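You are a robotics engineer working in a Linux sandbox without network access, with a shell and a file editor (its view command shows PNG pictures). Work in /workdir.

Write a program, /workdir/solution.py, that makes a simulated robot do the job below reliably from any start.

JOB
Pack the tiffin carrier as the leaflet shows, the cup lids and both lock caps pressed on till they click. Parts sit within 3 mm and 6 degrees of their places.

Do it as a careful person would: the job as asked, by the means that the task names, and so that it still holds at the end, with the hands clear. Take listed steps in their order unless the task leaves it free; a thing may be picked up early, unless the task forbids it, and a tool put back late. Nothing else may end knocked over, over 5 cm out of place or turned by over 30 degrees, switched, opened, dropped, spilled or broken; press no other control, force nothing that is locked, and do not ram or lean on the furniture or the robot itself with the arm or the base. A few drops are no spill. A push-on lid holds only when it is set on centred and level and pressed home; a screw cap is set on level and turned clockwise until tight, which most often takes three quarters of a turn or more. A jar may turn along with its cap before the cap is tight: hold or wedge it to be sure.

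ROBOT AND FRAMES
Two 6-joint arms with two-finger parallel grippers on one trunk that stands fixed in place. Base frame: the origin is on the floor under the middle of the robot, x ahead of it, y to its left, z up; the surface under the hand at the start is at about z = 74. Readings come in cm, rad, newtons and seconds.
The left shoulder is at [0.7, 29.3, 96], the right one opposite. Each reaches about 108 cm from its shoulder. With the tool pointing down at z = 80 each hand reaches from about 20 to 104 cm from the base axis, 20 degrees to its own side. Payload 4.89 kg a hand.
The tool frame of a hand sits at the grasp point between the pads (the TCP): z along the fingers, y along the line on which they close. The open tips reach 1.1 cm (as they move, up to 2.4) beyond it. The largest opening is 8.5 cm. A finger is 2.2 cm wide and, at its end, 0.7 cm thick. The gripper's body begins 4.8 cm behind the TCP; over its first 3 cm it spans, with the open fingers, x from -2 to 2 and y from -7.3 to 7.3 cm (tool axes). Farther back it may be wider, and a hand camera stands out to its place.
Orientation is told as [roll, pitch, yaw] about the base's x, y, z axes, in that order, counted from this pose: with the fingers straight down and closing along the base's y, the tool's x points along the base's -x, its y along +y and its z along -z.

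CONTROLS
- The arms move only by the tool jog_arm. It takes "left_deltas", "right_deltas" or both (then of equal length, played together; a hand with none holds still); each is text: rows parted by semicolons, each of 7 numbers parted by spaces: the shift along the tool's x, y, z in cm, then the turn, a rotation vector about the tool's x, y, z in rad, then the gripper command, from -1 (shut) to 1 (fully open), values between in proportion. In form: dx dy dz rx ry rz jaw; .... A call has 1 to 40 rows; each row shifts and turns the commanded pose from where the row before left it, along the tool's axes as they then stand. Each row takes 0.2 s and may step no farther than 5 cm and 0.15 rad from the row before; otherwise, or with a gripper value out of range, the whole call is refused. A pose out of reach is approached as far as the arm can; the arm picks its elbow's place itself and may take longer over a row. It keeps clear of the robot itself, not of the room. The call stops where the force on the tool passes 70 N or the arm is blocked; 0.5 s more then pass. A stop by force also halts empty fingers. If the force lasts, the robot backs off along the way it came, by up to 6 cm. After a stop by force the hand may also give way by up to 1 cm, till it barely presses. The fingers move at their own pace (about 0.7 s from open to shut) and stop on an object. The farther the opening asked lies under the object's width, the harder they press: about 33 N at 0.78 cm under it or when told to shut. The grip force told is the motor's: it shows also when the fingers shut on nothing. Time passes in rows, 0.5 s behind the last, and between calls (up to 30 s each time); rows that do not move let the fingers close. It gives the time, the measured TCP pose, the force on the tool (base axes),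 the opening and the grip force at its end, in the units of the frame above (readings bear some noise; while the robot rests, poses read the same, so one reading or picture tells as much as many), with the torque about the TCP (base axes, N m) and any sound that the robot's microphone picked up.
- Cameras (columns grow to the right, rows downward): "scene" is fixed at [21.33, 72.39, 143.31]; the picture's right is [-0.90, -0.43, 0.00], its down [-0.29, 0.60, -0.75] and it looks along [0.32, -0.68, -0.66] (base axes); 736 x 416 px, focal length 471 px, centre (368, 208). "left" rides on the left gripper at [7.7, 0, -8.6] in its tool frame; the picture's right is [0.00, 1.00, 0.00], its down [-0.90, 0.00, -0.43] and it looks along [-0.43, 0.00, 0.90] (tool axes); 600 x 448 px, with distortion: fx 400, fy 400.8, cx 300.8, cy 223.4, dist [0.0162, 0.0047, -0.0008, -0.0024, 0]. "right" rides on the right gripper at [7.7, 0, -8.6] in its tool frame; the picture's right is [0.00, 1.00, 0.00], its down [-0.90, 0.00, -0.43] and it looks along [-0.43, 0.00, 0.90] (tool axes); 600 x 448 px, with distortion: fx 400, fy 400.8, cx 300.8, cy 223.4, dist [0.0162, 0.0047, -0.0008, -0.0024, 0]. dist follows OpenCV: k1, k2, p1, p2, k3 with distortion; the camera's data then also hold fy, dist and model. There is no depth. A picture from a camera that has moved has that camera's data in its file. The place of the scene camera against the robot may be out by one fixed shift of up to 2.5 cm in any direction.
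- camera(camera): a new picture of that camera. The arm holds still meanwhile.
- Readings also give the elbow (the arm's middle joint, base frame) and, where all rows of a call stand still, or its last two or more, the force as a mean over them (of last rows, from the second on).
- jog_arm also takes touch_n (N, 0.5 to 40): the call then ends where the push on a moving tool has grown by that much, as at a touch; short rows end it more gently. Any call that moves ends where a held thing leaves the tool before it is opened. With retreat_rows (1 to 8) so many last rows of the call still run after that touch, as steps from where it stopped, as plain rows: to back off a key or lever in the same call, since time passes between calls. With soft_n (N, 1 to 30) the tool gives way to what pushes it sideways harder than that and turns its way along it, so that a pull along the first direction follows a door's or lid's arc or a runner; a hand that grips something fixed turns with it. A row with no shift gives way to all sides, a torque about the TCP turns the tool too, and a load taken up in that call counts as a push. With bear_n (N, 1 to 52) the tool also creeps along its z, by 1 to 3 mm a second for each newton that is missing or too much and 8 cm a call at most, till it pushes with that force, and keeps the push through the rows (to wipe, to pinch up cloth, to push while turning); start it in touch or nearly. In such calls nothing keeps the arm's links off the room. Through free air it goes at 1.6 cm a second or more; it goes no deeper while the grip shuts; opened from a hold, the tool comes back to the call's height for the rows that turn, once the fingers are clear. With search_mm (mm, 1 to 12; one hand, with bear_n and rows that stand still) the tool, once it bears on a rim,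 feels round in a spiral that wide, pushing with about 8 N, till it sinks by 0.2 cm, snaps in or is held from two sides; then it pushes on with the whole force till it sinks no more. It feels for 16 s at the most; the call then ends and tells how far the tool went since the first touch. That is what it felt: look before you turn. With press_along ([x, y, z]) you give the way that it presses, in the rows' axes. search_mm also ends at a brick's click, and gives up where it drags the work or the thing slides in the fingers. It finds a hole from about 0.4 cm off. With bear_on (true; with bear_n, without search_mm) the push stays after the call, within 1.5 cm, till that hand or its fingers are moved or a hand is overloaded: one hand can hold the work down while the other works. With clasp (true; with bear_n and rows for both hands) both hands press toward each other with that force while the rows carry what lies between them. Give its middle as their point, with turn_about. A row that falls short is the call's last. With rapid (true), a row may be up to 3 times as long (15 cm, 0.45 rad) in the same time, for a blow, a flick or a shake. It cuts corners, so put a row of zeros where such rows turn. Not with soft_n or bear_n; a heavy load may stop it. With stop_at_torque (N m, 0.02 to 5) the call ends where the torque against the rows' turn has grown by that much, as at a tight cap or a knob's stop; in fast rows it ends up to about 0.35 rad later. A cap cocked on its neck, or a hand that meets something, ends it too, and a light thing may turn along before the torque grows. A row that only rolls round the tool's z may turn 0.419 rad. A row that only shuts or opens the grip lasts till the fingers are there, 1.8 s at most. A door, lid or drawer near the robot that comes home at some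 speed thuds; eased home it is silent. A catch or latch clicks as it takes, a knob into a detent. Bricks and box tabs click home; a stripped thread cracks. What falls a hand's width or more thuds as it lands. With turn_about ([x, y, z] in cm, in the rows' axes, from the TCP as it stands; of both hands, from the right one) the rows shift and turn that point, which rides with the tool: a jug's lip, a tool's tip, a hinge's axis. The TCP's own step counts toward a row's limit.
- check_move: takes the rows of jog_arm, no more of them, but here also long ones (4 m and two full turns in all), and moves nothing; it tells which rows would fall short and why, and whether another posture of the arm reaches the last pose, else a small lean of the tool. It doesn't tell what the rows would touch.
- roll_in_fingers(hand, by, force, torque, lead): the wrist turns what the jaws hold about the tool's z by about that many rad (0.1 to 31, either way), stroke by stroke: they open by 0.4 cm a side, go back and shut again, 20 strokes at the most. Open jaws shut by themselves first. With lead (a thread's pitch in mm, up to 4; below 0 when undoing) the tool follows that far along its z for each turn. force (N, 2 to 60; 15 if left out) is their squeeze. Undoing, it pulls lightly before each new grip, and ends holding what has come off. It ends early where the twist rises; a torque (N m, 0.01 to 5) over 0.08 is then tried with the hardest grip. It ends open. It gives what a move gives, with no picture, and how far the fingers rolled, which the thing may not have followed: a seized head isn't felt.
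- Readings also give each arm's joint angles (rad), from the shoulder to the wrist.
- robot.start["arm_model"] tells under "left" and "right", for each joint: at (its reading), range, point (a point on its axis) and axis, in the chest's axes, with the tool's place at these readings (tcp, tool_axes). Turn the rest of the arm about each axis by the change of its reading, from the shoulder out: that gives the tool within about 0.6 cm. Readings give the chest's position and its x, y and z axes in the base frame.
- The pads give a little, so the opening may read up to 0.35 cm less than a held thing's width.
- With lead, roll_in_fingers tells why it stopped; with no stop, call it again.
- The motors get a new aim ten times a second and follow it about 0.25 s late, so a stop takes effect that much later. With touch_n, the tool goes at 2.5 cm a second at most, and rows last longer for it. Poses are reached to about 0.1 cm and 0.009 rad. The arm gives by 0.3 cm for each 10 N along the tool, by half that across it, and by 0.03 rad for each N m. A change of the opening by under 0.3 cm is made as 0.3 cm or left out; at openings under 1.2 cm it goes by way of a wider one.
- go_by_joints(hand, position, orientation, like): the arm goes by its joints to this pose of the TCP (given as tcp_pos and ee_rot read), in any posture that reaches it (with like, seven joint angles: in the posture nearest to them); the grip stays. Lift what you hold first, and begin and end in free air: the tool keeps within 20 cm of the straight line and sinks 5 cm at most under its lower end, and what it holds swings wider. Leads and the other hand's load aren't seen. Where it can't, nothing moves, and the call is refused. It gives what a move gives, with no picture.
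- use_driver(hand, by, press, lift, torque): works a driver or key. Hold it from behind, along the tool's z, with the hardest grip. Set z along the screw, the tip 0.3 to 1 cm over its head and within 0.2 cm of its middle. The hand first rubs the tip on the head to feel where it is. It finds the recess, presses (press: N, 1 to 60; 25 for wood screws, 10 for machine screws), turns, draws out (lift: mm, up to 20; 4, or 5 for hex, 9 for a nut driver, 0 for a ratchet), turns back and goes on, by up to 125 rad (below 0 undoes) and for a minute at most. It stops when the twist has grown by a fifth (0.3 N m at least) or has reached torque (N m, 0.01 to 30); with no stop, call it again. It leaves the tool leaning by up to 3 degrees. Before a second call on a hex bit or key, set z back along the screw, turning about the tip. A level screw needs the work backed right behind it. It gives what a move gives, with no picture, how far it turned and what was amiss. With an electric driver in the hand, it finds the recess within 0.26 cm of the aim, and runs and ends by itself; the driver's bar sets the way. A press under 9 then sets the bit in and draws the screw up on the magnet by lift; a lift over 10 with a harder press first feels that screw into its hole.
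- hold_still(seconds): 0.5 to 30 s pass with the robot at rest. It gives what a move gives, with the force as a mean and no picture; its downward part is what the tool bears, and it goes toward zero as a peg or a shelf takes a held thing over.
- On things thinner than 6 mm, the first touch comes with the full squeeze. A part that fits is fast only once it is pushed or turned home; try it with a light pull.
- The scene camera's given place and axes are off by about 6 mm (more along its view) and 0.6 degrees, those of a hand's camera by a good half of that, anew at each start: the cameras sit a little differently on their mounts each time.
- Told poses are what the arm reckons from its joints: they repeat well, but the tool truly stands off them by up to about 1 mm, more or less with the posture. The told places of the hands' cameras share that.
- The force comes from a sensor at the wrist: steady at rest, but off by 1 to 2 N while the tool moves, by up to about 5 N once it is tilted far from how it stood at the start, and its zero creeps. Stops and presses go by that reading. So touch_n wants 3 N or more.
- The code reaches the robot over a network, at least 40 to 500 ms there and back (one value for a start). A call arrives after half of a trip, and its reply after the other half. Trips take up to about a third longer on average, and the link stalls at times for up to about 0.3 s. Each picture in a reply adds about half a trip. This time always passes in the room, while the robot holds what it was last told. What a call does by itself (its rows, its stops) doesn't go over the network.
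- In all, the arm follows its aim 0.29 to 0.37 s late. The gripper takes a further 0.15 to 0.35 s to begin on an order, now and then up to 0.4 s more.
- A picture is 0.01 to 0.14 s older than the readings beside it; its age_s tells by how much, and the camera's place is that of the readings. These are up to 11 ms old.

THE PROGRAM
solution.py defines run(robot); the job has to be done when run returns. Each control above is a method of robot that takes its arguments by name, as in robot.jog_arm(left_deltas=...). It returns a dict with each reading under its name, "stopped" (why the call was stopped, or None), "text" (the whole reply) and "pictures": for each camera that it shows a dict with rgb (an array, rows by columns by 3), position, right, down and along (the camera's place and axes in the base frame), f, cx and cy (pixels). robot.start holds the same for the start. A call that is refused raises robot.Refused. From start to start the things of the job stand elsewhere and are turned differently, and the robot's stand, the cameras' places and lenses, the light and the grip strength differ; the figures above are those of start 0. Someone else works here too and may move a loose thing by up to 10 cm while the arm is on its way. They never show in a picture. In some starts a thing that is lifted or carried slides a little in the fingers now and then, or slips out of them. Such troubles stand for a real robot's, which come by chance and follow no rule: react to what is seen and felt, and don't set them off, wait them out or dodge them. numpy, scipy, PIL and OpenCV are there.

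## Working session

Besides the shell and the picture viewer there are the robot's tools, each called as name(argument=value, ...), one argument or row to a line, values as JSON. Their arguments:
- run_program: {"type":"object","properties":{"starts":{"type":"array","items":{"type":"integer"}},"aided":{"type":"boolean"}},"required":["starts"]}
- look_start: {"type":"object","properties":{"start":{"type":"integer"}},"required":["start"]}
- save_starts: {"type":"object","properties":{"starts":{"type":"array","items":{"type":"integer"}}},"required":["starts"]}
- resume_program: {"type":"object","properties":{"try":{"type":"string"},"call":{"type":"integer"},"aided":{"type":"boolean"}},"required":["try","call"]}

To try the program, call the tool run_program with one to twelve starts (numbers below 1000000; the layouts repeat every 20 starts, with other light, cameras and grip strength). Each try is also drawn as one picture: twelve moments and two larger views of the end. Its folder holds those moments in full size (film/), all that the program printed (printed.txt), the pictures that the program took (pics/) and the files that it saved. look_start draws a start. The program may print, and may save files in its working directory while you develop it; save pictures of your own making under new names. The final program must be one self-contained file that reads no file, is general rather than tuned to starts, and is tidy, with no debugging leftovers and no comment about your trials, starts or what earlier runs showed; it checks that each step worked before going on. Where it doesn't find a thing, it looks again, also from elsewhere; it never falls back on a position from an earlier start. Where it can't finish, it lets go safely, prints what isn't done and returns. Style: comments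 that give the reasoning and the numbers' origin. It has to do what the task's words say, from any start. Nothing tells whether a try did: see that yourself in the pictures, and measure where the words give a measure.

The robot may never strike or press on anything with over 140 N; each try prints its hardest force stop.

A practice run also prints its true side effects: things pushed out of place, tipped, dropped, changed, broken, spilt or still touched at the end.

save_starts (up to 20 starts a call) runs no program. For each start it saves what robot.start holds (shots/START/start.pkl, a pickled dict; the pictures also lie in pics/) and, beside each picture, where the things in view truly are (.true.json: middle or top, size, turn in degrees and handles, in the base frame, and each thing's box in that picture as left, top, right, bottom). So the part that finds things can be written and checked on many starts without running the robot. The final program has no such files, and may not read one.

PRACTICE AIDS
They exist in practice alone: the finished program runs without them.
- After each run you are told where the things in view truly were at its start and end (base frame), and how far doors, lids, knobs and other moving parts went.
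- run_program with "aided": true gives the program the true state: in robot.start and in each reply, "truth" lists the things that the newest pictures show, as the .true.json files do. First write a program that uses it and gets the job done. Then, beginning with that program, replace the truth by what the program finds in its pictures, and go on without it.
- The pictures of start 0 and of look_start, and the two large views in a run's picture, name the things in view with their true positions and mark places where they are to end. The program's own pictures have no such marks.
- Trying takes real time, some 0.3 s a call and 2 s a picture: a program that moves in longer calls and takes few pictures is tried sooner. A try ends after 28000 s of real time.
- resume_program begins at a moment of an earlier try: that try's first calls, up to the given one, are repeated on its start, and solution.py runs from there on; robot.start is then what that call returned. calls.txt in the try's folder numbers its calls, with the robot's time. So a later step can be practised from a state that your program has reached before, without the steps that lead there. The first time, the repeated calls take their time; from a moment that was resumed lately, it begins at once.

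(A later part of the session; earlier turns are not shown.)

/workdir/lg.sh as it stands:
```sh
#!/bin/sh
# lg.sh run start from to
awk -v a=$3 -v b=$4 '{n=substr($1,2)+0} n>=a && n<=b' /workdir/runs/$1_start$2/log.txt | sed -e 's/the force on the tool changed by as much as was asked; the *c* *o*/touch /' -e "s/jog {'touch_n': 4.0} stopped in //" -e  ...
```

run_program(
  starts=[0,3,4,5,8,9,11,16],
  aided=true,
)

```text
start 0: the program ran to its end; ended at 1406 s after 597 calls; force stops 0; side effects: none; picture: runs/019_start0/film.png
truly, at the start (base frame, cm): tiffin frame middle [69.5, -9.5, 84.4], turned -90.0 degrees; green tiffin tier middle [75.8, 35.0, 77.6], turned -22.0 degrees; cream tiffin tier middle [73.5, 9.0, 77.6], turned 0.0 degrees; pink tiffin tier middle [73.5, -28.0, 77.6], turned 0.0 degrees; dhal cup middle [60.5, 30.0, 76.5], turned -90.0 degrees; dhal cup middle [60.5, 21.5, 76.5], turned -90.0 degrees; roti parcel middle [57.5, 7.3, 76.6], turned 105.0 degrees; roti parcel middle [58.1, 43.8, 75.6], turned -123.0 degrees; vadai fritter middle [47.4, -25.7, 75.1], turned -90.0 degrees; vadai fritter middle [48.3, -41.0, 75.6], turned 12.0 degrees; vadai fritter middle [54.8, -25.1, 76.1], turned 36.0 degrees; vadai fritter middle [56.0, -40.7, 76.1], turned 155.0 degrees; tiffin cover middle [74.5, -45.3, 76.6], turned -90.0 degrees; tiffin handle middle [54.5, -9.5, 78.8], turned -90.0 degrees; orange cup lid middle [53.3, 30.0, 75.8], turned -90.0 degrees; orange cup lid middle [53.3, 21.0, 75.8], turned -90.0 degrees
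truly, at the end (base frame, cm): tiffin frame middle [69.5, -9.5, 84.4], turned -91.0 degrees; green tiffin tier middle [69.5, -9.5, 78.9], turned -91.0 degrees; cream tiffin tier middle [69.5, -9.4, 83.6], turned -91.0 degrees; pink tiffin tier middle [69.6, -9.5, 88.3], turned 89.0 degrees; roti parcel middle [72.1, -9.4, 83.1], turned 90.0 degrees; roti parcel middle [67.0, -9.4, 83.1], turned 90.0 degrees; vadai fritter middle [66.8, -12.1, 87.3], turned -43.0 degrees; vadai fritter middle [72.2, -12.2, 87.3], turned -11.0 degrees; vadai fritter middle [72.2, -6.9, 87.3], turned -148.0 degrees; tiffin cover middle [69.6, -9.5, 92.0], turned -69.0 degrees; tiffin handle middle [69.5, -9.6, 94.2], turned -92.0 degrees; brass lock cap middle [69.7, -1.5, 93.6], turned 117.0 degrees; brass lock cap middle [69.4, -17.5, 93.6], turned -134.0 degrees
Trying again: the cream tier is no longer under the hand.
Trying again: the cream tier was not where it was expected.
The tiffin carrier is packed.

start 3: the program ran to its end; ended at 1617 s after 732 calls; force stops 0; side effects: none; picture: runs/019_start3/film.png
truly, at the start (base frame, cm): tiffin frame middle [82.7, -12.4, 84.4], turned -10.0 degrees; green tiffin tier middle [83.5, 26.0, 77.6], turned 0.0 degrees; cream tiffin tier middle [83.5, 9.0, 77.6], turned 0.0 degrees; pink tiffin tier middle [84.8, -29.7, 77.6], turned 178.0 degrees; dhal cup middle [79.9, 40.8, 75.5], turned -54.0 degrees; dhal cup middle [70.5, 21.5, 76.5], turned -90.0 degrees; roti parcel middle [60.0, 10.8, 76.6], turned -54.0 degrees; roti parcel middle [69.8, 7.4, 76.6], turned 79.0 degrees; vadai fritter middle [62.1, -43.9, 76.1], turned -31.0 degrees; vadai fritter middle [61.5, -51.5, 76.1], turned 105.0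 degrees; vadai fritter middle [70.2, -25.5, 76.1], turned -90.0 degrees; vadai fritter middle [73.4, -41.5, 76.1], turned -154.0 degrees; tiffin cover middle [84.5, -45.3, 76.6], turned -90.0 degrees; tiffin handle middle [64.5, -9.5, 78.8], turned -90.0 degrees; orange cup lid middle [63.3, 30.0, 75.8], turned -90.0 degrees; orange cup lid middle [63.3, 21.0, 75.8], turned -90.0 degrees
truly, at the end (base frame, cm): tiffin frame middle [82.6, -12.3, 84.4], turned -10.0 degrees; green tiffin tier middle [82.6, -12.3, 78.9], turned -11.0 degrees; cream tiffin tier middle [82.6, -12.3, 83.6], turned -10.0 degrees; pink tiffin tier middle [82.5, -12.4, 88.3], turned 169.0 degrees; dhal cup middle [82.0, -15.6, 78.3], turned -30.0 degrees; roti parcel middle [83.0, -9.7, 83.1], turned -10.0 degrees; tiffin cover middle [82.5, -12.4, 92.0], turned -71.0 degrees; tiffin handle middle [82.5, -12.4, 94.2], turned 169.0 degrees; brass lock cap middle [75.0, -52.2, 75.8], turned 24.0 degrees; brass lock cap middle [90.5, -13.8, 93.7], turned -100.0 degrees
Trying again: the right hand finds no free way.
Trying again: the lock cap did not click.
Trying again: the lock cap did not click.
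Trying again: the lock cap did not click.
Trying again: the lock cap did not click.
Trying again: the lock cap did not click.
Trying again: the lock cap did not click.
Trying again: the lock cap did not click.
Trying again: the lock cap did not click.
Trying again: the right hand finds no free way.
Giving up: the lock cap could not be packed. Not packed: lock cap, lock cap.

start 4: the program ran to its end; ended at 1648 s after 729 calls; force stops 0; side effects: none; picture: runs/019_start4/film.png
truly, at the start (base frame, cm): tiffin frame middle [77.5, -6.1, 84.4], turned -10.0 degrees; green tiffin tier middle [86.5, 33.4, 77.6], turned 140.0 degrees; cream tiffin tier middle [83.5, 14.0, 77.6], turned 0.0 degrees; pink tiffin tier middle [83.5, -23.0, 77.6], turned 0.0 degrees; dhal cup middle [70.5, 35.0, 76.5], turned -90.0 degrees; dhal cup middle [69.9, 47.2, 75.5], turned 106.0 degrees; roti parcel middle [64.0, 17.1, 76.6], turned 83.0 degrees; roti parcel middle [70.7, 14.0, 76.6], turned -90.0 degrees; vadai fritter middle [58.5, -2.0, 75.7], turned -136.0 degrees; vadai fritter middle [57.4, -40.2, 75.1], turned 92.0 degrees; vadai fritter middle [60.5, -20.7, 76.1], turned -113.0 degrees; vadai fritter middle [58.5, -30.2, 75.7], turned -71.0 degrees; tiffin cover middle [84.5, -40.3, 76.6], turned -90.0 degrees; tiffin handle middle [64.5, -4.5, 78.8], turned -90.0 degrees; orange cup lid middle [58.4, 34.4, 75.5], turned 178.0 degrees; orange cup lid middle [68.5, 27.9, 75.8], turned 176.0 degrees
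truly, at the end (base frame, cm): tiffin frame middle [77.5, -6.0, 84.4], turned -10.0 degrees; green tiffin tier middle [77.5, -5.9, 78.9], turned 170.0 degrees; cream tiffin tier middle [77.4, -6.0, 83.6], turned -10.0 degrees; pink tiffin tier middle [77.4, -6.0, 88.3], turned -10.0 degrees; roti parcel middle [76.9, -8.4, 83.1], turned -9.0 degrees; roti parcel middle [77.8, -3.4, 83.1], turned 171.0 degrees; vadai fritter middle [74.2, -8.2, 87.3], turned -113.0 degrees; tiffin cover middle [77.4, -6.0, 92.0], turned -59.0 degrees; tiffin handle middle [77.4, -6.0, 94.2], turned -10.0 degrees; brass lock cap middle [69.6, -4.7, 93.6], turned -177.0 degrees; brass lock cap middle [85.4, -7.3, 93.6], turned -100.0 degrees
Trying again: the green tier is no longer under the hand.
Trying again: the green tier was not where it was expected.
Trying again: the lock cap did not click.
Trying again: the lock cap did not click.
Trying again: the lock cap did not click.
Trying again: the lock cap did not click.
The tiffin carrier is packed.

start 5: the program ran to its end; ended at 1535 s after 607 calls; force stops 0; side effects: none; picture: runs/019_start5/film.png
truly, at the start (base frame, cm): tiffin frame middle [70.0, 3.5, 84.4], turned -89.0 degrees; green tiffin tier middle [78.1, 45.7, 77.6], turned -85.0 degrees; cream tiffin tier middle [73.6, 22.1, 77.6], turned 1.0 degrees; pink tiffin tier middle [74.5, -14.9, 77.6], turned 1.0 degrees; dhal cup middle [48.2, 43.5, 76.3], turned -5.0 degrees; dhal cup middle [51.7, 21.1, 76.5], turned 141.0 degrees; roti parcel middle [48.8, 11.2, 76.3], turned 83.0 degrees; roti parcel middle [60.9, 23.1, 76.6], turned -92.0 degrees; vadai fritter middle [53.1, -14.1, 76.1], turned -162.0 degrees; vadai fritter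 middle [50.9, -28.8, 76.1], turned 103.0 degrees; vadai fritter middle [61.1, -12.7, 76.1], turned -89.0 degrees; vadai fritter middle [61.4, -25.0, 76.1], turned -73.0 degrees; tiffin cover middle [75.9, -32.2, 76.6], turned -89.0 degrees; tiffin handle middle [55.0, 3.1, 78.8], turned -89.0 degrees; orange cup lid middle [65.5, 34.6, 75.8], turned 93.0 degrees; orange cup lid middle [49.8, 31.6, 75.8], turned -168.0 degrees
truly, at the end (base frame, cm): tiffin frame middle [70.1, 3.5, 84.4], turned -89.0 degrees; green tiffin tier middle [70.1, 3.5, 78.9], turned 91.0 degrees; cream tiffin tier middle [70.2, 3.5, 83.6], turned -89.0 degrees; pink tiffin tier middle [70.1, 3.6, 88.3], turned -89.0 degrees; roti parcel middle [67.7, 3.6, 83.1], turned 92.0 degrees; roti parcel middle [72.9, 3.7, 83.1], turned -88.0 degrees; vadai fritter middle [67.4, 6.1, 87.3], turned 138.0 degrees; vadai fritter middle [72.8, 6.2, 87.3], turned -56.0 degrees; vadai fritter middle [72.8, 1.0, 87.3], turned -120.0 degrees; tiffin cover middle [70.1, 3.6, 92.0], turned -47.0 degrees; tiffin handle middle [70.1, 3.6, 94.2], turned -88.0 degrees; brass lock cap middle [70.2, -4.5, 93.6], turned -132.0 degrees; brass lock cap middle [69.9, 11.5, 93.6], turned 136.0 degrees
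The tiffin carrier is packed.

start 8: the program ran to its end; ended at 2129 s after 1050 calls; force stops 0; side effects: none; picture: runs/019_start8/film.png
truly, at the start (base frame, cm): tiffin frame middle [79.5, -9.5, 84.4], turned -90.0 degrees; green tiffin tier middle [92.6, 25.9, 77.6], turned 179.0 degrees; cream tiffin tier middle [83.5, 9.0, 77.6], turned 0.0 degrees; pink tiffin tier middle [83.5, -28.0, 77.6], turned 0.0 degrees; dhal cup middle [81.1, 41.9, 75.5], turned -30.0 degrees; dhal cup middle [72.7, 28.2, 76.5], turned 63.0 degrees; roti parcel middle [64.4, 18.3, 76.6], turned -10.0 degrees; roti parcel middle [70.7, 9.0, 76.6], turned -90.0 degrees; vadai fritter middle [58.1, -46.0, 75.6], turned 179.0 degrees; vadai fritter middle [69.9, -40.4, 76.1], turned 149.0 degrees; vadai fritter middle [57.8, -13.3, 75.5], turned 38.0 degrees; vadai fritter middle [70.2, -33.0, 76.1], turned -90.0 degrees; tiffin cover middle [83.1, -46.1, 76.6], turned -162.0 degrees; tiffin handle middle [64.5, -9.5, 78.8], turned -90.0 degrees; orange cup lid middle [61.8, 36.7, 75.3], turned -171.0 degrees; orange cup lid middle [63.3, 26.9, 75.8], turned 180.0 degrees
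truly, at the end (base frame, cm): tiffin frame middle [79.6, -9.3, 84.4], turned -92.0 degrees; green tiffin tier middle [79.7, -9.3, 78.9], turned 88.0 degrees; cream tiffin tier middle [83.5, 9.0, 77.6], turned 0.0 degrees; pink tiffin tier middle [83.5, -28.0, 77.6], turned 0.0 degrees; dhal cup middle [83.0, -9.5, 78.3], turned -49.0 degrees; roti parcel middle [64.4, 18.3, 76.6], turned -10.0 degrees; roti parcel middle [70.7, 9.0, 76.6], turned -90.0 degrees; vadai fritter middle [58.1, -46.0, 75.6], turned 179.0 degrees; vadai fritter middle [69.9, -40.4, 76.1], turned 149.0 degrees; vadai fritter middle [57.8, -13.3, 75.5], turned 38.0 degrees; vadai fritter middle [70.2, -33.0, 76.1], turned -90.0 degrees; tiffin cover middle [83.1, -46.1, 76.6], turned -162.0 degrees; tiffin handle middle [64.5, -9.5, 78.8], turned -90.0 degrees; orange cup lid middle [76.5, -9.2, 79.7], turned 102.0 degrees; orange cup lid middle [83.0, -9.5, 79.6], turned 135.0 degrees; brass lock cap middle [60.1, -51.9, 75.8], turned -52.0 degrees
Trying again: a cup lid is nowhere to be seen.
Trying again: a cup lid is nowhere to be seen.
Trying again: a cup lid is nowhere to be seen.
Trying again: a cup lid is nowhere to be seen.
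Trying again: a cup lid is nowhere to be seen.
Trying again: a cup lid is nowhere to be seen.
Trying again: a cup lid is nowhere to be seen.
Trying again: a cup lid is nowhere to be seen.
Trying again: a cup lid is nowhere to be seen.
Trying again: a cup lid is nowhere to be seen.
Giving up: the cup lid could not be packed. Not packed: cup lid, cream tier, roti parcel, roti parcel, pink tier, vadai, vadai, vadai, vadai, cover, handle, lock cap, lock cap.

start 9: the program ran to its end; ended at 1497 s after 648 calls; force stops 0; side effects: none; picture: runs/019_start9/film.png
truly, at the start (base frame, cm): tiffin frame middle [75.8, 13.4, 84.4], turned 0.0 degrees; green tiffin tier middle [83.4, 51.1, 77.6], turned 116.0 degrees; cream tiffin tier middle [78.5, 29.0, 77.6], turned 0.0 degrees; pink tiffin tier middle [78.5, -8.0, 77.6], turned 0.0 degrees; dhal cup middle [65.5, 50.0, 76.5], turned -90.0 degrees; dhal cup middle [65.5, 41.5, 76.5], turned -90.0 degrees; roti parcel middle [53.4, 27.4, 76.4], turned 78.0 degrees; roti parcel middle [65.7, 29.0, 76.6], turned -90.0 degrees; vadai fritter middle [53.7, 7.9, 75.7], turned -17.0 degrees; vadai fritter middle [52.5, -29.5, 75.3], turned -133.0 degrees; vadai fritter middle [60.9, -27.6, 76.1], turned -108.0 degrees; vadai fritter middle [55.2, -11.6, 76.1], turned 166.0 degrees; tiffin cover middle [79.5, -25.3, 76.6], turned -90.0 degrees; tiffin handle middle [59.5, 10.5, 78.8], turned -90.0 degrees; orange cup lid middle [56.3, 53.8, 75.6], turned 9.0 degrees; orange cup lid middle [54.8, 43.5, 75.8], turned 155.0 degrees
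truly, at the end (base frame, cm): tiffin frame middle [75.8, 13.4, 84.4], turned 0.0 degrees; green tiffin tier middle [75.8, 13.3, 78.9], turned 180.0 degrees; cream tiffin tier middle [75.8, 13.4, 83.6], turned 0.0 degrees; pink tiffin tier middle [75.7, 13.4, 88.3], turned 0.0 degrees; tiffin cover middle [75.7, 13.4, 92.0], turned -60.0 degrees; tiffin handle middle [75.7, 13.4, 94.2], turned 0.0 degrees; brass lock cap middle [83.8, 13.3, 93.6], turned 74.0 degrees; brass lock cap middle [67.8, 13.5, 93.6], turned -158.0 degrees
Trying again: the dhal cup slipped out of the fingers.
The tiffin carrier is packed.

start 11: the program ran to its end; ended at 810 s after 244 calls; force stops 0; side effects: none; picture: runs/019_start11/film.png
truly, at the start (base frame, cm): tiffin frame middle [69.7, -4.3, 84.4], turned -90.0 degrees; green tiffin tier middle [76.5, 35.3, 77.6], turned -104.0 degrees; cream tiffin tier middle [73.6, 14.2, 77.6], turned 0.0 degrees; pink tiffin tier middle [73.8, -22.8, 77.6], turned 0.0 degrees; dhal cup middle [61.2, 36.2, 76.5], turned 17.0 degrees; dhal cup middle [60.5, 26.7, 76.5], turned -90.0 degrees; roti parcel middle [50.6, 9.9, 76.6], turned -21.0 degrees; roti parcel middle [51.1, 20.1, 76.6], turned -45.0 degrees; vadai fritter middle [50.5, -23.1, 76.1], turned -77.0 degrees; vadai fritter middle [62.5, -37.1, 76.1], turned -115.0 degrees; vadai fritter middle [51.8, -37.5, 76.1], turned 135.0 degrees; vadai fritter middle [81.1, -11.7, 76.1], turned -156.0 degrees; tiffin cover middle [75.0, -40.0, 76.6], turned -90.0 degrees; tiffin handle middle [54.7, -4.4, 78.8], turned -90.0 degrees; orange cup lid middle [53.3, 38.2, 75.8], turned -80.0 degrees; orange cup lid middle [48.5, -1.9, 75.5], turned 87.0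 degrees
truly, at the end (base frame, cm): tiffin frame middle [69.7, -4.3, 84.4], turned -90.0 degrees; green tiffin tier middle [69.8, -4.2, 78.9], turned 91.0 degrees; cream tiffin tier middle [73.6, 14.2, 77.6], turned 0.0 degrees; pink tiffin tier middle [73.8, -22.8, 77.6], turned 0.0 degrees; roti parcel middle [50.6, 9.9, 76.6], turned -21.0 degrees; roti parcel middle [51.1, 20.1, 76.6], turned -45.0 degrees; vadai fritter middle [50.5, -23.1, 76.1], turned -77.0 degrees; vadai fritter middle [62.5, -37.1, 76.1], turned -115.0 degrees; vadai fritter middle [51.8, -37.5, 76.1], turned 135.0 degrees; vadai fritter middle [81.1, -11.7, 76.1], turned -156.0 degrees; tiffin cover middle [75.0, -40.0, 76.6], turned -90.0 degrees; tiffin handle middle [54.7, -4.4, 78.8], turned -90.0 degrees; orange cup lid middle [60.5, 28.2, 75.8], turned 33.0 degrees; brass lock cap middle [62.3, -19.1, 75.8], turned 170.0 degrees; brass lock cap middle [48.2, -14.0, 74.8], turned -135.0 degrees
Trying again: the cup lid slipped out of the fingers.
Trying again: the cup lid was not where it was expected.
Trying again: no hand can bring the cup lid to its place.
Trying again: no hand can bring the cup lid to its place.
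Trying again: no hand can bring the cup lid to its place.
Trying again: no hand can bring the cup lid to its place.
Trying again: no hand can bring the cup lid to its place.
Trying again: no hand can bring the cup lid to its place.
Trying again: no hand can bring the cup lid to its place.
Trying again: no hand can bring the cup lid to its place.
Trying again: no hand can bring the cup lid to its place.
Trying again: no hand can bring the cup lid to its place.
Trying again: no hand can bring the cup lid to its place.
Giving up: the cup lid could not be packed. Not packed: cup lid, cream tier, roti parcel, roti parcel, pink tier, vadai, vadai, vadai, vadai, cover, handle, lock cap, lock cap.

start 16: the program ran to its end; ended at 1762 s after 708 calls; force stops 0; side effects: none; picture: runs/019_start16/film.png
truly, at the start (base frame, cm): tiffin frame middle [84.5, 5.5, 84.4], turned -90.0 degrees; green tiffin tier middle [91.0, 50.5, 77.5], turned 56.0 degrees; cream tiffin tier middle [88.5, 24.0, 77.6], turned 0.0 degrees; pink tiffin tier middle [88.5, -13.0, 77.6], turned 0.0 degrees; dhal cup middle [75.3, 57.2, 75.5], turned 10.0 degrees; dhal cup middle [75.5, 36.5, 76.5], turned -90.0 degrees; roti parcel middle [66.8, 20.1, 76.6], turned 16.0 degrees; roti parcel middle [75.7, 24.0, 76.6], turned -90.0 degrees; vadai fritter middle [62.6, -4.6, 75.4], turned -99.0 degrees; vadai fritter middle [63.7, -24.6, 75.7], turned -88.0 degrees; vadai fritter middle [68.9, -12.5, 76.1], turned 25.0 degrees; vadai fritter middle [62.8, 9.6, 75.5], turned -10.0 degrees; tiffin cover middle [89.5, -30.3, 76.6], turned -90.0 degrees; tiffin handle middle [69.5, 5.5, 78.8], turned -90.0 degrees; orange cup lid middle [65.3, 55.0, 74.8], turned 72.0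 degrees; orange cup lid middle [63.7, 38.2, 75.6], turned 167.0 degrees
truly, at the end (base frame, cm): tiffin frame middle [84.5, 5.5, 84.4], turned -90.0 degrees; green tiffin tier middle [84.6, 5.5, 78.9], turned 90.0 degrees; cream tiffin tier middle [84.7, 5.5, 83.6], turned 90.0 degrees; pink tiffin tier middle [84.6, 5.5, 88.3], turned -90.0 degrees; tiffin cover middle [84.6, 5.5, 92.0], turned -75.0 degrees; tiffin handle middle [84.5, 5.4, 94.2], turned -90.0 degrees; brass lock cap middle [84.5, -2.5, 93.6], turned -147.0 degrees; brass lock cap middle [77.2, -11.0, 75.8], turned -38.0 degrees
Trying again: the vadai does not sit right.
Trying again: the right hand finds no free way.
Trying again: the left hand finds no free way.
Trying again: the left hand finds no free way.
Trying again: the left hand finds no free way.
Trying again: the left hand finds no free way.
Trying again: the left hand finds no free way.
Trying again: the left hand finds no free way.
Trying again: the left hand finds no free way.
Trying again: the left hand finds no free way.
Trying again: the left hand finds no free way.
Giving up: the lock cap could not be packed. Not packed: lock cap.
```

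```bash
cd /workdir && grep -n "ATTEMPT lock" runs/019_start3/log.txt | head -3; ./lg.sh 019 3 520 640 200 | head -70
```

```text
201:[522 1184s] ATTEMPT lock cap [-7.15  0.   18.65]
217:[547 1239s] ATTEMPT lock cap [-7.15  0.   18.65]
232:[569 1282s] ATTEMPT lock cap [-7.15  0.   18.65]
[522 1184s] measure handle [82.87 -12.57 94.27] sc 0.89 tilt 0 err[0.17 -0.07 0.07] tilt 0/0 dyaw 0.5
[522 1184s] sits True [0.01 -0.01 -0.08]
[522 1184s] ATTEMPT lock cap [-7.15 0. 18.65]
[526 1194s] measure lock cap [70.69 -50.52 75.91] sc 0.73 tilt 0 err[-4.21 1.78 0.11] tilt 0/90
[528 1198s] measure lock cap [70.53 -50.49 75.92] sc 0.92 tilt 0 err[-4.37 1.81 0.12] tilt 0/90
[528 1198s] carry right cost 10.4 g3.0 pick 1.9/3.49 put 5.5/2.59 lean 33,57 to [90.67 -13.21 94.1]
[535 1213s] picked w 1.67 gf 18.2
[537 1221s] hold [0.14 0.01 -0.1][-0. 0. 0.] sc 0.78 was err[15.97 38.25 23.28] tilt 90/90 now err[15.98 38.24 23.44] tilt 90/90
[537 1221s] carrier sc 0.69 n 80 d [-0. -0.04 -0.] 0.2 err[0.17 -0.2 0.25] tilt 0/0 dyaw 0.4
[539 1227s] row 18 (right: touch tcp [90.81, -15.93, 95.24] F [-1.2, -0.1, 0.3] w 1.67
[539 1227s] left 0.48
[540 1229s] jog {'touch_n': 6.0} stopped in row 6 (right: touch tcp [90.81, -15.93, 95.22] F [-0.8, 0.0, 0.4] w 1.67
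[540 1229s] left 0.61
[547 1239s] measure lock cap [90.74 -13.98 94.02] sc 0.86 tilt 90 err[15.84 38.32 18.22] tilt 90/90
[547 1239s] sits True [0.01 -0.09 0.18]
[547 1239s] press
[547 1239s] ! press the right hand finds no free way
[547 1239s] ! attempt the right hand finds no free way
[547 1239s] ATTEMPT lock cap [-7.15 0. 18.65]
[547 1239s] find_carrier
[551 1247s] carrier sc 0.82 n 288 d [0.02 0.02 -0.08] -0.0 err[0.19 -0.19 0.17] tilt 0/0 dyaw 0.4
[555 1255s] measure lock cap [90.72 -13.92 93.89] sc 0.82 tilt 90 err[15.82 38.38 18.09] tilt 90/90
[555 1255s] sits True [0.06 -0.13 0.12]
[555 1255s] press
[559 1266s] row 12 (right: touch tcp [90.16, -13.91, 97.29] F [-0.9, 1.0, 0.6] w 0.0
[559 1266s] left 0.62
[560 1268s] jog {'bear_n': 14} None tcp [90.0, -13.87, 97.19] F [-2.1, -0.6, 14.0] w 0.0
[561 1269s] jog {'bear_n': 24} None tcp [89.89, -13.86, 97.12] F [-1.0, -0.7, 24.1] w 0.0
[562 1271s] jog {'bear_n': 34} None tcp [89.86, -13.86, 97.1] F [3.5, -0.1, 34.2] w 0.0
[563 1273s] jog {'bear_n': 43} None tcp [89.84, -13.86, 97.08] F [4.4, -1.3, 42.7] w 0.0
[564 1275s] jog {'bear_n': 52} None tcp [89.83, -13.85, 97.08] F [6.1, -2.7, 51.7] w 0.0
[569 1282s] ! press the lock cap did not click
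[569 1282s] ! attempt the lock cap did not click
[569 1282s] ATTEMPT lock cap [-7.15 0. 18.65]
[569 1282s] find_carrier
[573 1290s] carrier sc 0.79 n 288 d [-0.04 0.01 0.03] -0.2 err[0.16 -0.18 0.2] tilt 0/0 dyaw 0.2
[577 1300s] measure lock cap [90.72 -13.91 93.87] sc 0.83 tilt 90 err[15.82 38.39 18.07] tilt 90/90
[577 1300s] sits True [0.02 -0.16 0.07]
[577 1300s] press
[581 1310s] row 12 (right: touch tcp [90.13, -13.92, 97.29] F [-0.9, 0.3, 0.7] w 0.0
[581 1310s] left 0.67
[582 1312s] jog {'bear_n': 14} None tcp [89.95, -13.9, 97.19] F [-2.3, 0.0, 14.8] w 0.0
[583 1314s] jog {'bear_n': 24} None tcp [89.89, -13.84, 97.13] F [-0.1, -1.5, 24.1] w 0.0
[584 1316s] jog {'bear_n': 34} None tcp [89.86, -13.85, 97.11] F [3.7, -1.1, 33.0] w 0.0
[585 1318s] jog {'bear_n': 43} None tcp [89.84, -13.84, 97.09] F [4.9, -2.4, 43.2] w 0.0
[586 1320s] jog {'bear_n': 52} None tcp [89.81, -13.84, 97.09] F [8.4, -1.5, 52.2] w 0.0
[591 1326s] ! press the lock cap did not click
[591 1326s] ! attempt the lock cap did not click
[591 1326s] ATTEMPT lock cap [-7.15 0. 18.65]
[591 1326s] find_carrier
[595 1335s] carrier sc 0.79 n 288 d [-0.02 0.04 -0.01] -0.2 err[0.13 -0.13 0.19] tilt 0/0 dyaw 0.1
[599 1344s] measure lock cap [90.68 -13.9 93.91] sc 0.82 tilt 90 err[15.78 38.4 18.11] tilt 90/90
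[599 1344s] sits True [0.04 -0.15 0.12]
[599 1344s] press
[603 1355s] row 12 (right: touch tcp [90.13, -13.82, 97.28] F [-0.7, 0.3, 0.6] w 0.0
[603 1355s] left 0.59
[604 1356s] jog {'bear_n': 14} None tcp [89.92, -13.83, 97.16] F [-2.7, -1.3, 13.7] w 0.0
[605 1358s] jog {'bear_n': 24} None tcp [89.84, -13.82, 97.14] F [-1.1, -1.7, 25.2] w 0.0
[606 1360s] jog {'bear_n': 34} None tcp [89.82, -13.81, 97.12] F [0.7, -2.2, 34.2] w 0.0
[607 1362s] jog {'bear_n': 43} None tcp [89.8, -13.8, 97.1] F [3.9, -1.5, 42.3] w 0.0
[608 1364s] jog {'bear_n': 52} None tcp [89.81, -13.78, 97.08] F [5.8, -2.5, 51.5] w 0.0
[613 1371s] ! press the lock cap did not click
[613 1371s] ! attempt the lock cap did not click
[613 1371s] ATTEMPT lock cap [-7.15 0. 18.65]
[613 1371s] find_carrier
[617 1380s] carrier sc 0.79 n 288 d [-0.06 0.02 -0.02] -0.1 err[0.07 -0.11 0.18] tilt 0/0 dyaw -0.0
[621 1389s] measure lock cap [90.68 -13.9 93.89] sc 0.81 tilt 90 err[15.78 38.4 18.09] tilt 90/90
[621 1389s] sits True [-0.02 -0.15 0.12]
[621 1389s] press
[625 1399s] row 12 (right: touch tcp [90.13, -13.85, 97.27] F [-0.6, 0.6, 0.5] w 0.0
```

```bash
cd /workdir && grep -n "ATTEMPT lock" runs/019_start4/log.txt | head -3; ./lg.sh 019 4 570 740 200 | grep -v carrier | head -90
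```

```text
229:[568 1294s] ATTEMPT lock cap [-7.15  0.   18.65]
252:[607 1387s] ATTEMPT lock cap [-7.15  0.   18.65]
267:[629 1435s] ATTEMPT lock cap [-7.15  0.   18.65]
[572 1305s] measure lock cap [72.17 -45.85 75.87] sc 0.93 tilt 0 
[574 1307s] measure lock cap [72.17 -45.85 75.87] sc 0.93 tilt 0 
[574 1307s] carry right cost 8.5 g0.0 pick 3.3/3.49 put 5.2/2.59 lean 45,45 to [85.45 -6.71 93.99]
[581 1328s] picked w 1.69 gf 19.9
[583 1337s] hold [0.01 -0.02 0.01][0. -0. 0.] sc 0.87 was now 
[585 1342s] row 17 (right: touch tcp [85.66, -9.31, 95.6] F [0.8, 1.5, -0.2] w 1.69
[585 1342s] left 0.54
[586 1344s] jog {'touch_n': 6.0} stopped in row 5 (right: touch tcp [85.66, -9.33, 95.6] F [-0.9, 3.1, 0.1] w 1.69
[586 1344s] left 0.69
[593 1358s] measure lock cap [85.53 -7.5 93.81] sc 0.89 tilt 90 
[593 1358s] sits True [0.08 -0.2 0.07]
[593 1358s] press
[597 1371s] row 11 (right: touch tcp [85.03, -7.45, 97.22] F [-0.6, -0.4, 0.9] w 0.0
[597 1371s] left 0.69
[598 1372s] jog {'bear_n': 14} None tcp [84.79, -7.39, 97.11] F [-2.3, -0.9, 13.6] w 0.0
[599 1374s] jog {'bear_n': 24} None tcp [84.76, -7.4, 97.1] F [0.3, -0.4, 23.9] w 0.0
[600 1376s] jog {'bear_n': 34} None tcp [84.72, -7.4, 97.09] F [3.8, -1.7, 33.1] w 0.0
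[601 1378s] jog {'bear_n': 43} None tcp [84.7, -7.41, 97.06] F [5.8, -1.0, 42.3] w 0.0
[602 1380s] jog {'bear_n': 52} None tcp [84.68, -7.39, 97.04] F [5.2, -3.4, 51.9] w 0.0
[607 1387s] ! press the lock cap did not click
[607 1387s] ! attempt the lock cap did not click
[607 1387s] ATTEMPT lock cap [-7.15 0. 18.65]
[615 1404s] measure lock cap [85.61 -7.51 94.] sc 0.87 tilt 90 
[615 1404s] sits True [-0.18 -0.09 0.27]
[615 1404s] press
[619 1418s] row 13 (right: touch tcp [85.12, -7.53, 97.25] F [-0.1, -0.9, 0.8] w 0.0
[619 1418s] left 0.54
[620 1420s] jog {'bear_n': 14} None tcp [84.95, -7.58, 97.1] F [-2.4, -2.3, 14.2] w 0.0
[621 1422s] jog {'bear_n': 24} None tcp [84.91, -7.57, 97.09] F [-0.9, -3.6, 24.4] w 0.0
[622 1424s] jog {'bear_n': 34} None tcp [84.87, -7.56, 97.05] F [0.8, -3.1, 33.8] w 0.0
[623 1426s] jog {'bear_n': 43} None tcp [84.82, -7.56, 97.04] F [2.8, -4.0, 44.2] w 0.0
[624 1428s] jog {'bear_n': 52} None tcp [84.81, -7.58, 97.02] F [5.7, -4.8, 51.2] w 0.0
[629 1435s] ! press the lock cap did not click
[629 1435s] ! attempt the lock cap did not click
[629 1435s] ATTEMPT lock cap [-7.15 0. 18.65]
[637 1451s] measure lock cap [85.49 -7.46 93.89] sc 0.86 tilt 90 
[637 1451s] sits True [-0.12 -0.12 0.22]
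[637 1451s] press
[641 1463s] row 12 (right: touch tcp [84.98, -7.49, 97.22] F [-0.3, -0.4, 0.8] w 0.0
[641 1463s] left 0.61
[642 1465s] jog {'bear_n': 14} None tcp [84.81, -7.51, 97.09] F [-2.1, -2.4, 13.7] w 0.0
[643 1466s] jog {'bear_n': 24} None tcp [84.8, -7.49, 97.06] F [-0.6, -3.4, 24.2] w 0.0
[644 1468s] jog {'bear_n': 34} None tcp [84.71, -7.49, 97.04] F [1.7, -2.8, 32.8] w 0.0
[645 1470s] jog {'bear_n': 43} None tcp [84.7, -7.53, 97.0] F [3.7, -4.8, 43.7] w 0.0
[646 1472s] jog {'bear_n': 52} None tcp [84.66, -7.51, 97.0] F [5.2, -4.5, 51.1] w 0.0
[651 1480s] ! press the lock cap did not click
[651 1480s] ! attempt the lock cap did not click
[651 1480s] ATTEMPT lock cap [-7.15 0. 18.65]
[659 1496s] measure lock cap [85.48 -7.44 93.83] sc 0.85 tilt 90 
[659 1496s] sits True [-0.11 -0.12 0.15]
[659 1496s] press
[663 1508s] row 12 (right: touch tcp [84.95, -7.4, 97.24] F [-0.5, -1.1, 1.1] w 0.0
[663 1508s] left 0.67
[664 1510s] jog {'bear_n': 14} None tcp [84.72, -7.44, 97.09] F [-1.5, -2.8, 13.3] w 0.0
[665 1512s] jog {'bear_n': 24} None tcp [84.69, -7.42, 97.07] F [0.4, -2.3, 24.2] w 0.0
[666 1514s] jog {'bear_n': 34} None tcp [84.69, -7.43, 97.05] F [0.9, -2.8, 34.4] w 0.0
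[667 1516s] jog {'bear_n': 43} None tcp [84.69, -7.46, 97.0] F [2.9, -4.1, 43.4] w 0.0
[668 1518s] jog {'bear_n': 52} None tcp [84.66, -7.44, 96.99] F [5.3, -4.5, 52.4] w 0.0
[673 1524s] ! press the lock cap did not click
[673 1524s] ! attempt the lock cap did not click
[673 1524s] ATTEMPT lock cap [-7.15 0. 18.65]
[681 1541s] measure lock cap [85.46 -7.37 93.65] sc 0.85 tilt 90 
[681 1541s] sits True [-0.12 -0.15 -0.04]
[681 1541s] press
[685 1552s] row 11 (right: touch tcp [84.95, -7.3, 97.09] F [-0.5, -1.0, 0.4] w 0.0
[685 1552s] left 0.70
[686 1554s] jog {'bear_n': 14} None tcp [84.85, -7.34, 97.01] F [1.7, -2.7, 14.0] w 0.0
[687 1556s] jog {'bear_n': 24} None snap tcp [84.78, -7.36, 97.01] F [3.2, -1.6, 23.4] w 0.0
[692 1563s] ATTEMPT lock cap [8.85 0. 18.65]
[696 1572s] measure lock cap [74.93 -36.72 75.76] sc 0.81 tilt 0 
[698 1575s] measure lock cap [75.04 -36.77 75.99] sc 0.92 tilt 0 
[698 1575s] carry right cost 3.3 g1.0 pick 1.2/3.49 put 1.0/3.49 lean 33,57 to [70.37 -4.4 93.94]
[705 1592s] picked w 1.64 gf 19.8
[707 1601s] hold [-0.03 0. -0.01][-0. 0. -0.] sc 0.86 was now 
[709 1607s] row 20 (right: touch tcp [67.71, -5.36, 94.66] F [-0.6, -2.3, 1.3] w 1.64
[709 1607s] left -0.03
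[717 1621s] measure lock cap [69.67 -4.8 93.84] sc 0.96 tilt 90 
[717 1621s] sits True [-0.12 0.09 0.16]
[717 1621s] press
[721 1632s] row 11 (right: touch tcp [69.65, -4.68, 97.18] F [-0.3, -0.3, 0.2] w 0.0
[721 1632s] left 0.55
[722 1633s] jog {'bear_n': 14} None tcp [69.73, -4.69, 97.15] F [-3.2, 0.1, 13.5] w 0.0
[723 1635s] jog {'bear_n': 24} None snap tcp [69.74, -4.69, 97.07] F [-9.3, -2.7, 24.0] w 0.0
[729 1648s] real 2565
```

```bash
cd /workdir && for n in 0 5 9 16; do echo == $n; a=$(grep -m1 "ATTEMPT lock" runs/019_start$n/log.txt | sed 's/^\[\([0-9]*\).*/\1/'); ./lg.sh 019 $n $a 2000 150 | grep -v -e carrier -e measure -e picked | head -44; done
```

```text
== 0
[520 1222s] sits True [-0.01 0.06 0.02]
[520 1222s] ATTEMPT lock cap [-7.15 0. 18.65]
[526 1235s] carry right cost 3.6 g0.0 pick 2.5/3.49 put 1.1/3.49 lean 45,45 to [69.69 -16.91 93.98]
[536 1268s] hold [-0.02 0.05 -0.01][-0.1 -0. -0.1] sc 0.79 was now 
[538 1274s] row 18 (right: touch tcp [68.41, -19.17, 95.47] F [0.1, 0.2, -0.2] w 1.69
[538 1274s] left 0.49
[539 1276s] jog {'touch_n': 6.0} stopped in row 7 (right: touch tcp [68.38, -19.2, 95.21] F [0.5, 0.7, -0.6] w 1.69
[539 1276s] left 0.39
[546 1288s] sits True [0.07 -0.15 0.07]
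[546 1288s] press
[550 1299s] row 11 (right: touch tcp [69.46, -17.64, 97.11] F [0.4, -0.2, 1.1] w 0.0
[550 1299s] left 0.54
[551 1301s] jog {'bear_n': 14} None tcp [69.44, -17.58, 97.1] F [-0.8, -2.8, 12.8] w 0.0
[552 1303s] jog {'bear_n': 24} None tcp [69.46, -17.57, 97.08] F [-2.8, -3.3, 23.1] w 0.0
[553 1305s] jog {'bear_n': 34} None snap tcp [69.41, -17.56, 96.99] F [-5.2, -9.1, 33.6] w 0.0
[558 1312s] ATTEMPT lock cap [8.85 0. 18.65]
[564 1325s] carry right cost 4.2 g0.0 pick 2.9/3.49 put 1.3/3.49 lean 45,45 to [70.12 -2.39 93.98]
[574 1356s] hold [-0.01 0.04 -0.01][-0.1 -0. -0.1] sc 0.82 was now 
[576 1362s] row 18 (right: touch tcp [68.4, -0.36, 95.46] F [0.3, 0.7, -0.1] w 1.69
[576 1362s] left 0.44
[577 1364s] jog {'touch_n': 6.0} stopped in row 6 (right: touch tcp [68.38, -0.38, 95.49] F [-0.2, 0.5, -0.8] w 1.69
[577 1364s] left 0.62
[584 1376s] sits True [0.11 -0.04 0.08]
[584 1376s] press
[588 1388s] row 10 (right: touch tcp [69.65, -1.65, 97.11] F [-0.6, -0.4, 1.1] w 0.0
[588 1388s] left 0.58
[589 1390s] jog {'bear_n': 14} None tcp [69.64, -1.69, 97.08] F [-0.7, 0.8, 13.2] w 0.0
[590 1392s] jog {'bear_n': 24} None tcp [69.65, -1.74, 97.07] F [-2.3, 2.5, 24.4] w 0.0
[591 1394s] jog {'bear_n': 34} None snap tcp [69.62, -1.68, 96.99] F [-3.7, 3.9, 34.3] w 0.0
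[597 1406s] real 2025
== 5
[532 1334s] sits True [0.09 0.06 0.02]
[532 1334s] ATTEMPT lock cap [-7.15 0. 18.65]
[538 1349s] carry right cost 2.8 g0.0 pick 1.8/3.49 put 1.0/3.49 lean 47,45 to [70.58 -3.63 94.1]
[548 1383s] hold [-0.05 0.04 -0.04][-0.1 0. -0.1] sc 0.85 was now 
[558 1406s] sits True [0.02 0. 0.13]
[558 1406s] press
[562 1419s] row 12 (right: touch tcp [70.3, -4.49, 97.28] F [0.2, 0.5, 1.9] w 0.0
[562 1419s] left 0.54
[563 1421s] jog {'bear_n': 14} None snap tcp [70.26, -4.47, 97.15] F [-1.5, -3.4, 12.7] w 0.0
[568 1430s] ATTEMPT lock cap [8.85 0. 18.65]
[574 1445s] carry right cost 2.2 g0.0 pick 0.9/3.49 put 1.3/3.49 lean 45,45 to [70.29 10.87 94.1]
[583 1477s] hold [0.02 0.03 0.04][-0.1 6.8 -0.1] sc 0.91 was now 
[585 1480s] hold [0. 0. 0.][-0. -0. -0.] sc 0.91 was now 
[595 1502s] sits True [-0.15 -0.03 0.13]
[595 1502s] press
[599 1516s] row 12 (right: touch tcp [69.82, 11.51, 97.27] F [-0.6, -0.1, 2.2] w 0.0
[599 1516s] left 0.54
[600 1518s] jog {'bear_n': 14} None tcp [69.82, 11.44, 97.25] F [-1.2, 0.6, 13.8] w 0.0
[601 1520s] jog {'bear_n': 24} None snap tcp [69.8, 11.45, 97.14] F [-3.0, 3.0, 24.7] w 0.0
[607 1535s] real 2155
== 9
[550 1248s] sits True [0.02 0.04 0.01]
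[550 1248s] ATTEMPT lock cap [-7.15 0. 18.65]
[556 1265s] ATTEMPT lock cap [-7.15 0. 18.65]
[567 1295s] carry right cost 2.0 g0.0 pick 1.2/3.49 put 0.7/3.49 lean 45,45 to [68.34 13.79 94.02]
[577 1323s] hold [0.04 0.03 0.07][-0.1 10.5 0.1] sc 0.76 was now 
[579 1326s] hold [-0.02 0. -0.01][0. 0. 0.] sc 0.79 was now 
[589 1349s] sits True [0.42 0.05 0.03]
[589 1349s] press
[593 1360s] row 11 (right: touch tcp [67.81, 13.49, 97.16] F [0.4, 0.9, 1.1] w 0.0
[593 1360s] left 0.60
[594 1362s] jog {'bear_n': 14} None snap tcp [67.91, 13.47, 97.03] F [-4.0, 0.0, 12.7] w 0.0
[599 1369s] ATTEMPT lock cap [8.85 0. 18.65]
[606 1394s] ATTEMPT lock cap [8.85 0. 18.65]
[616 1425s] carry left cost 10.6 g2.0 pick 3.5/3.49 put 5.1/2.59 lean 45,45 to [83.4 12.36 93.88]
[626 1452s] hold [0.16 0.01 -0.16][-0. 0. 0.] sc 0.84 was now 
[636 1470s] sits True [0.01 -0.02 0.09]
[636 1470s] press
[640 1481s] row 12 (left: touch tcp [83.78, 13.22, 97.18] F [0.0, 0.3, 1.6] w 0.0
[640 1481s] left 0.54
[641 1483s] jog {'bear_n': 14} None tcp [83.7, 13.23, 97.13] F [1.2, 0.6, 13.7] w 0.0
[642 1485s] jog {'bear_n': 24} None snap tcp [83.7, 13.24, 97.05] F [3.4, 0.6, 24.0] w 0.0
[648 1497s] real 2054
== 16
[536 1300s] sits True [-0.13 -0. 0.03]
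[536 1300s] ATTEMPT lock cap [-7.15 0. 18.65]
[547 1327s] carry right cost 5.1 g1.0 pick 2.9/3.49 put 1.2/3.49 lean 33,57 to [85.17 -2.07 94.03]
[556 1357s] hold [-0.07 -0.05 -0.04][0.1 -0. 0.1] sc 0.81 was now 
[558 1363s] row 16 (right: touch tcp [83.11, -4.0, 95.44] F [1.2, 1.2, 1.0] w 1.68
[558 1363s] left 0.73
[561 1367s] hold [-0. -0. 0.][0. -0. 0.] sc 0.81 was now 
[563 1373s] row 15 (right: touch tcp [83.03, -4.12, 95.59] F [0.9, 0.3, 1.4] w 1.68
[563 1373s] left 0.91
[566 1377s] hold [-0. -0. 0.][0. -0. 0.] sc 0.83 was now 
[568 1383s] row 17 (right: touch tcp [83.26, -3.93, 95.28] F [0.2, 1.4, 0.3] w 1.68
[568 1383s] left 0.60
[569 1385s] jog {'touch_n': 6.0} stopped in row 6 (right: touch tcp [83.27, -3.84, 95.19] F [0.1, 1.1, -0.6] w 1.68
[569 1385s] left 0.66
[576 1402s] sits True [0.29 -0.12 -0.]
[576 1402s] press
[580 1414s] row 11 (right: touch tcp [84.12, -2.66, 97.24] F [0.1, -0.3, 1.2] w 0.0
[580 1414s] left 0.83
[581 1416s] jog {'bear_n': 14} None tcp [84.14, -2.57, 97.17] F [-2.4, -3.3, 13.4] w 0.0
[582 1418s] jog {'bear_n': 24} None snap tcp [84.07, -2.56, 97.08] F [-4.7, -6.7, 23.0] w 0.0
[587 1425s] ATTEMPT lock cap [8.85 0. 18.65]
[593 1442s] carry right cost 7.5 g0.0 pick 2.5/3.49 put 4.9/2.59 lean 45,45 to [85.25 12.85 94.03]
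[600 1464s] unload
[600 1464s] put_down
[602 1465s] hold [-0.16 -0.04 0.17][0.1 0. -0.1] sc 0.90 was now 
[607 1477s] ! carry the right hand finds no free way
[607 1477s] ! attempt the right hand finds no free way
[607 1477s] ATTEMPT lock cap [8.85 0. 18.65]
[618 1510s] carry left cost 3.4 g0.0 pick 2.4/3.49 put 1.0/3.49 lean 45,45 to [85.12 12.84 93.93]
[619 1513s] ! pick the left hand finds no free way
[619 1513s] ! carry the left hand finds no free way
[619 1513s] ! attempt the left hand finds no free way
[619 1513s] ATTEMPT lock cap [8.85 0. 18.65]
[629 1540s] carry left cost 3.7 g0.0 pick 2.7/3.49 put 1.0/3.49 lean 45,45 to [85.18 12.81 93.91]
[630 1543s] ! pick the left hand finds no free way
[630 1543s] ! carry the left hand finds no free way
[630 1543s] ! attempt the left hand finds no free way
[630 1543s] ATTEMPT lock cap [8.85 0. 18.65]
[640 1570s] carry left cost 3.8 g0.0 pick 2.9/3.49 put 1.0/3.49 lean 45,45 to [85.15 12.84 93.92]
[641 1573s] ! pick the left hand finds no free way
[641 1573s] ! carry the left hand finds no free way
[641 1573s] ! attempt the left hand finds no free way
[641 1573s] ATTEMPT lock cap [8.85 0. 18.65]
[651 1600s] carry left cost 3.8 g0.0 pick 2.9/3.49 put 1.0/3.49 lean 45,45 to [85.15 12.83 93.92]
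```

```bash
cd /workdir && cat tools/lib.py tools/ov.py tools/t8.py; sed -n 556,570p runs/019_start3/calls.txt | cut -c1-250
```

```text
import sys,glob,pickle,time,os
import numpy as np, cv2
np.set_printoptions(suppress=True,precision=2,linewidth=200)
for _f in sorted(glob.glob('/workdir/src/*.py')): exec(compile(open(_f).read(),_f,'exec'))
class FakeRobot:
    def __init__(s,n): s.start=pickle.load(open(f'/workdir/shots/{n%20}/start.pkl','rb'))
def mkshot(arm,picture,reply):
    arm.reply=reply;arm.aim=told_camera(picture)@inverse(arm.mount);s=Shot(picture,arm);s.rgb=picture['rgb'];return s
def survey_of(n):
    f=glob.glob(f'/workdir/runs/01[01]_start{n}/survey.pkl')[0];r=FakeRobot(n);arms={h:Arm(r,h) for h in('left','right')}
    return arms,[mkshot(arms[d['side']],d['picture'],d['reply']) for d in pickle.load(open(f,'rb'))]
def draw(shot,kind,place,S=450,reach=3,half=None,text=''):
    m=Match(shot,kind,place,reach);uv=shot.project(m.points) if len(m.points) else shot.project(moved(place,kind.body))
    c=(uv.min(0)+uv.max(0))/2;h=half or (uv.max(0)-uv.min(0)).max()/2+10;k=S/2/h
    M=np.array([[k,0,S/2-k*c[0]],[0,k,S/2-k*c[1]]]);im=cv2.warpAffine(shot.rgb[:,:,::-1],M,(S,S),flags=cv2.INTER_CUBIC)
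    for p,f,o in zip(uv,m.found,m.offset): cv2.circle(im,tuple(np.round((M@[*p,1])*16).astype(int)),24,(255,255,0) if f and abs(o)<1.5 else (0,0,255),-1,cv2.LINE_AA,4)
    cv2.putText(im,f'{text} {kind.name} {agreement([m]):.2f}',(3,14),0,.5,(0,255,255));return im
def sheet(ims,cols,out='/workdir/out/m1.png'):
    ims=list(ims)
    while len(ims)%cols: ims.append(ims[0]*0)
    cv2.imwrite(out,np.vstack([np.hstack(ims[i:i+cols]) for i in range(0,len(ims),cols)]))
TN={'frame':'frame','green tier':'green','cream tier':'cream','pink tier':'pink','dhal cup':'dhal','cup lid':'lid','roti parcel':'roti','vadai':'vadai','cover':'cover','handle':'handle','lock cap':'cap'}
_he=pickle.load(open('/workdir/out/he2.pkl','rb'));_r0=FakeRobot(0);ARMS0={h:Arm(_r0,h) for h in('left','right')}
for _h in ARMS0:
    ARMS0[_h].correction=twist(_he[_h]);ARMS0[_h].mount=pose(Rotation.from_euler('ZXY',[90,-25.52,0],degrees=True).as_matrix(),[7.71,0,-8.58])
def old(f):
    f=glob.glob(f'/workdir/runs/00*_start0/{f}.pkl')[-1];d=pickle.load(open(f,'rb'))
    h=d.get('hand') or ('left' if any(k in f for k in ('cream','green','cups','roti')) else 'right')
    return mkshot(ARMS0[h],d,d.get('reply') if 'hand' in d else {h+'_gripper_width':8.53})
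def looks_of(n,run='012'):
    d=pickle.load(open(glob.glob(f'/workdir/runs/{run}_start{n}/looks.pkl')[0],'rb'));r=FakeRobot(n);arms={h:Arm(r,h) for h in('left','right')}
    for h,(m,c) in d['arms'].items(): arms[h].mount,arms[h].correction=m,c
    K={k.name:k for k in KINDS}
    for l in d['looks']:
        l['kind']=K[l['kind']];l['truth']=[t for s in l['shots'] for t in (s['truth'] or [])];l['shots']=[mkshot(arms[s['side']],s['picture'],s['reply']) for s in l['shots']]
    return d
import json
from PIL import Image
KN={k.name:k for k in KINDS}
def recs(run,n):
    d=pickle.load(open(f'/workdir/runs/{run}_start{n}/rec.pkl','rb'))
    fs=sorted((f[:-5] for f in glob.glob(f'/workdir/runs/{run}_start{n}/pics/*.json') if 'true' not in f and not os.path.basename(f).startswith('000_')),key=lambda f:int(os.path.basename(f).split('_')[0]))
    if len(fs)!=len(d['rec']): print('pics',len(fs),'recs',len(d['rec']))
    for r,f in zip(d['rec'],fs+[None]*999): r.update(file=f,dir=f'/workdir/runs/{run}_start{n}',start=n,board=d['board'],leaflet=d['leaflet'])
    return d['rec']
def load(r):
    f=r['file'];p=json.load(open(f+'.json'));p['rgb']=np.array(Image.open(f+'.png').convert('RGB'))
    T=r['told'];p.update(position=T[:3,3],right=T[:3,0],down=T[:3,1],along=T[:3,2])
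    b=Packer(FakeRobot(r['start']));a=b.arms[r['side']=='right'];a.mount,a.correction=r['mount'],r['correction'];b.board.pose=r['board'];b.leaflet=[Part(Leaflet(),l) for l in r['leaflet']]
    for k,P,seat in r['parts']: q=Part(KN[k],P);q.seat=seat;b.parts.append(q)
    b.packed=[b.parts[i] for i in r['packed']]
    s=mkshot(a,p,{r['side']+'_gripper_width':r['width']});s.bench=b;return s
def overlay(shot,items,reach=3,text=''):
    im=shot.rgb[:,:,::-1].copy();t=text
    for kind,place in items:
        m=Match(shot,kind,place,reach);t+=f' {agreement([m]):.2f}'
        if len(m.points):
            for p,f,o in zip(shot.project(m.points),m.found,m.offset): cv2.circle(im,tuple(np.round(p*16).astype(int)),24,(255,255,0) if f and abs(o)<1.5 else (0,0,255),-1,cv2.LINE_AA,4)
    cv2.putText(im,t,(3,18),0,.6,(0,255,255),2);return im
# ov.py run:start:call ...   overlays of load and carrier (and all parts with 'a')
exec(open('/workdir/tools/lib.py').read())
ims=[]
for a in sys.argv[1:]:
    run,n,c,*f=a.split(':');r=min(recs(run,int(n)),key=lambda r:abs(r['n']-int(c)));s=load(r);b=s.bench;items=[]
    if r['load']:
        k=KN[r['load']];P=s.tool@r['hold'];im=overlay(s,[(k,P)],text=f"{n}:{r['n']}");s.rgb=im[:,:,::-1];s.hide(moved(P,k.body))
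    if f: items=[(p.kind,p.pose) for p in b.parts if p.seat is None and Match(s,p.kind,p.pose,3).enough_shown]
    elif b.packed:
        C=Carrier(b.packed);items=[(C,fit(C,b.frame.pose,[s],spread(0.15,0.15,0,0,0,0.7))[0])]
    ims.append(overlay(s,items,text='               ' if r['load'] else f"{n}:{r['n']}"))
sheet(ims,3)
exec(open('/workdir/tools/lib.py').read())
run,n=sys.argv[1],int(sys.argv[2]);a,b=int(sys.argv[3]),int(sys.argv[4])
ims=[]
for r in recs(run,n):
    if a<=r['n']<=b:
        s=load(r);im=s.rgb[:,:,::-1].copy();cv2.putText(im,f"{r['n']} {r['where'][-2:]}",(3,18),0,.6,(0,255,255),2);ims.append(im)
        print(r['n'],r['side'],r['width'],s.tool[:3,3],[(t['name'],np.round(t['centre'],2),t['tilt']) for t in r['truth'] if len(sys.argv)>5 and sys.argv[5] in t['name']])
sheet(ims[:9],3)
556 1258.2 s jog_arm
557 1260.5 s jog_arm
558 1262.7 s jog_arm
559 1265.7 s jog_arm
560 1267.5 s jog_arm
561 1269.4 s jog_arm
562 1271.2 s jog_arm
563 1273.1 s jog_arm
564 1275.0 s jog_arm
565 1275.8 s jog_arm
566 1277.1 s jog_arm
567 1277.1 s camera
568 1279.4 s jog_arm
569 1281.7 s jog_arm
570 1286.0 s jog_arm
```

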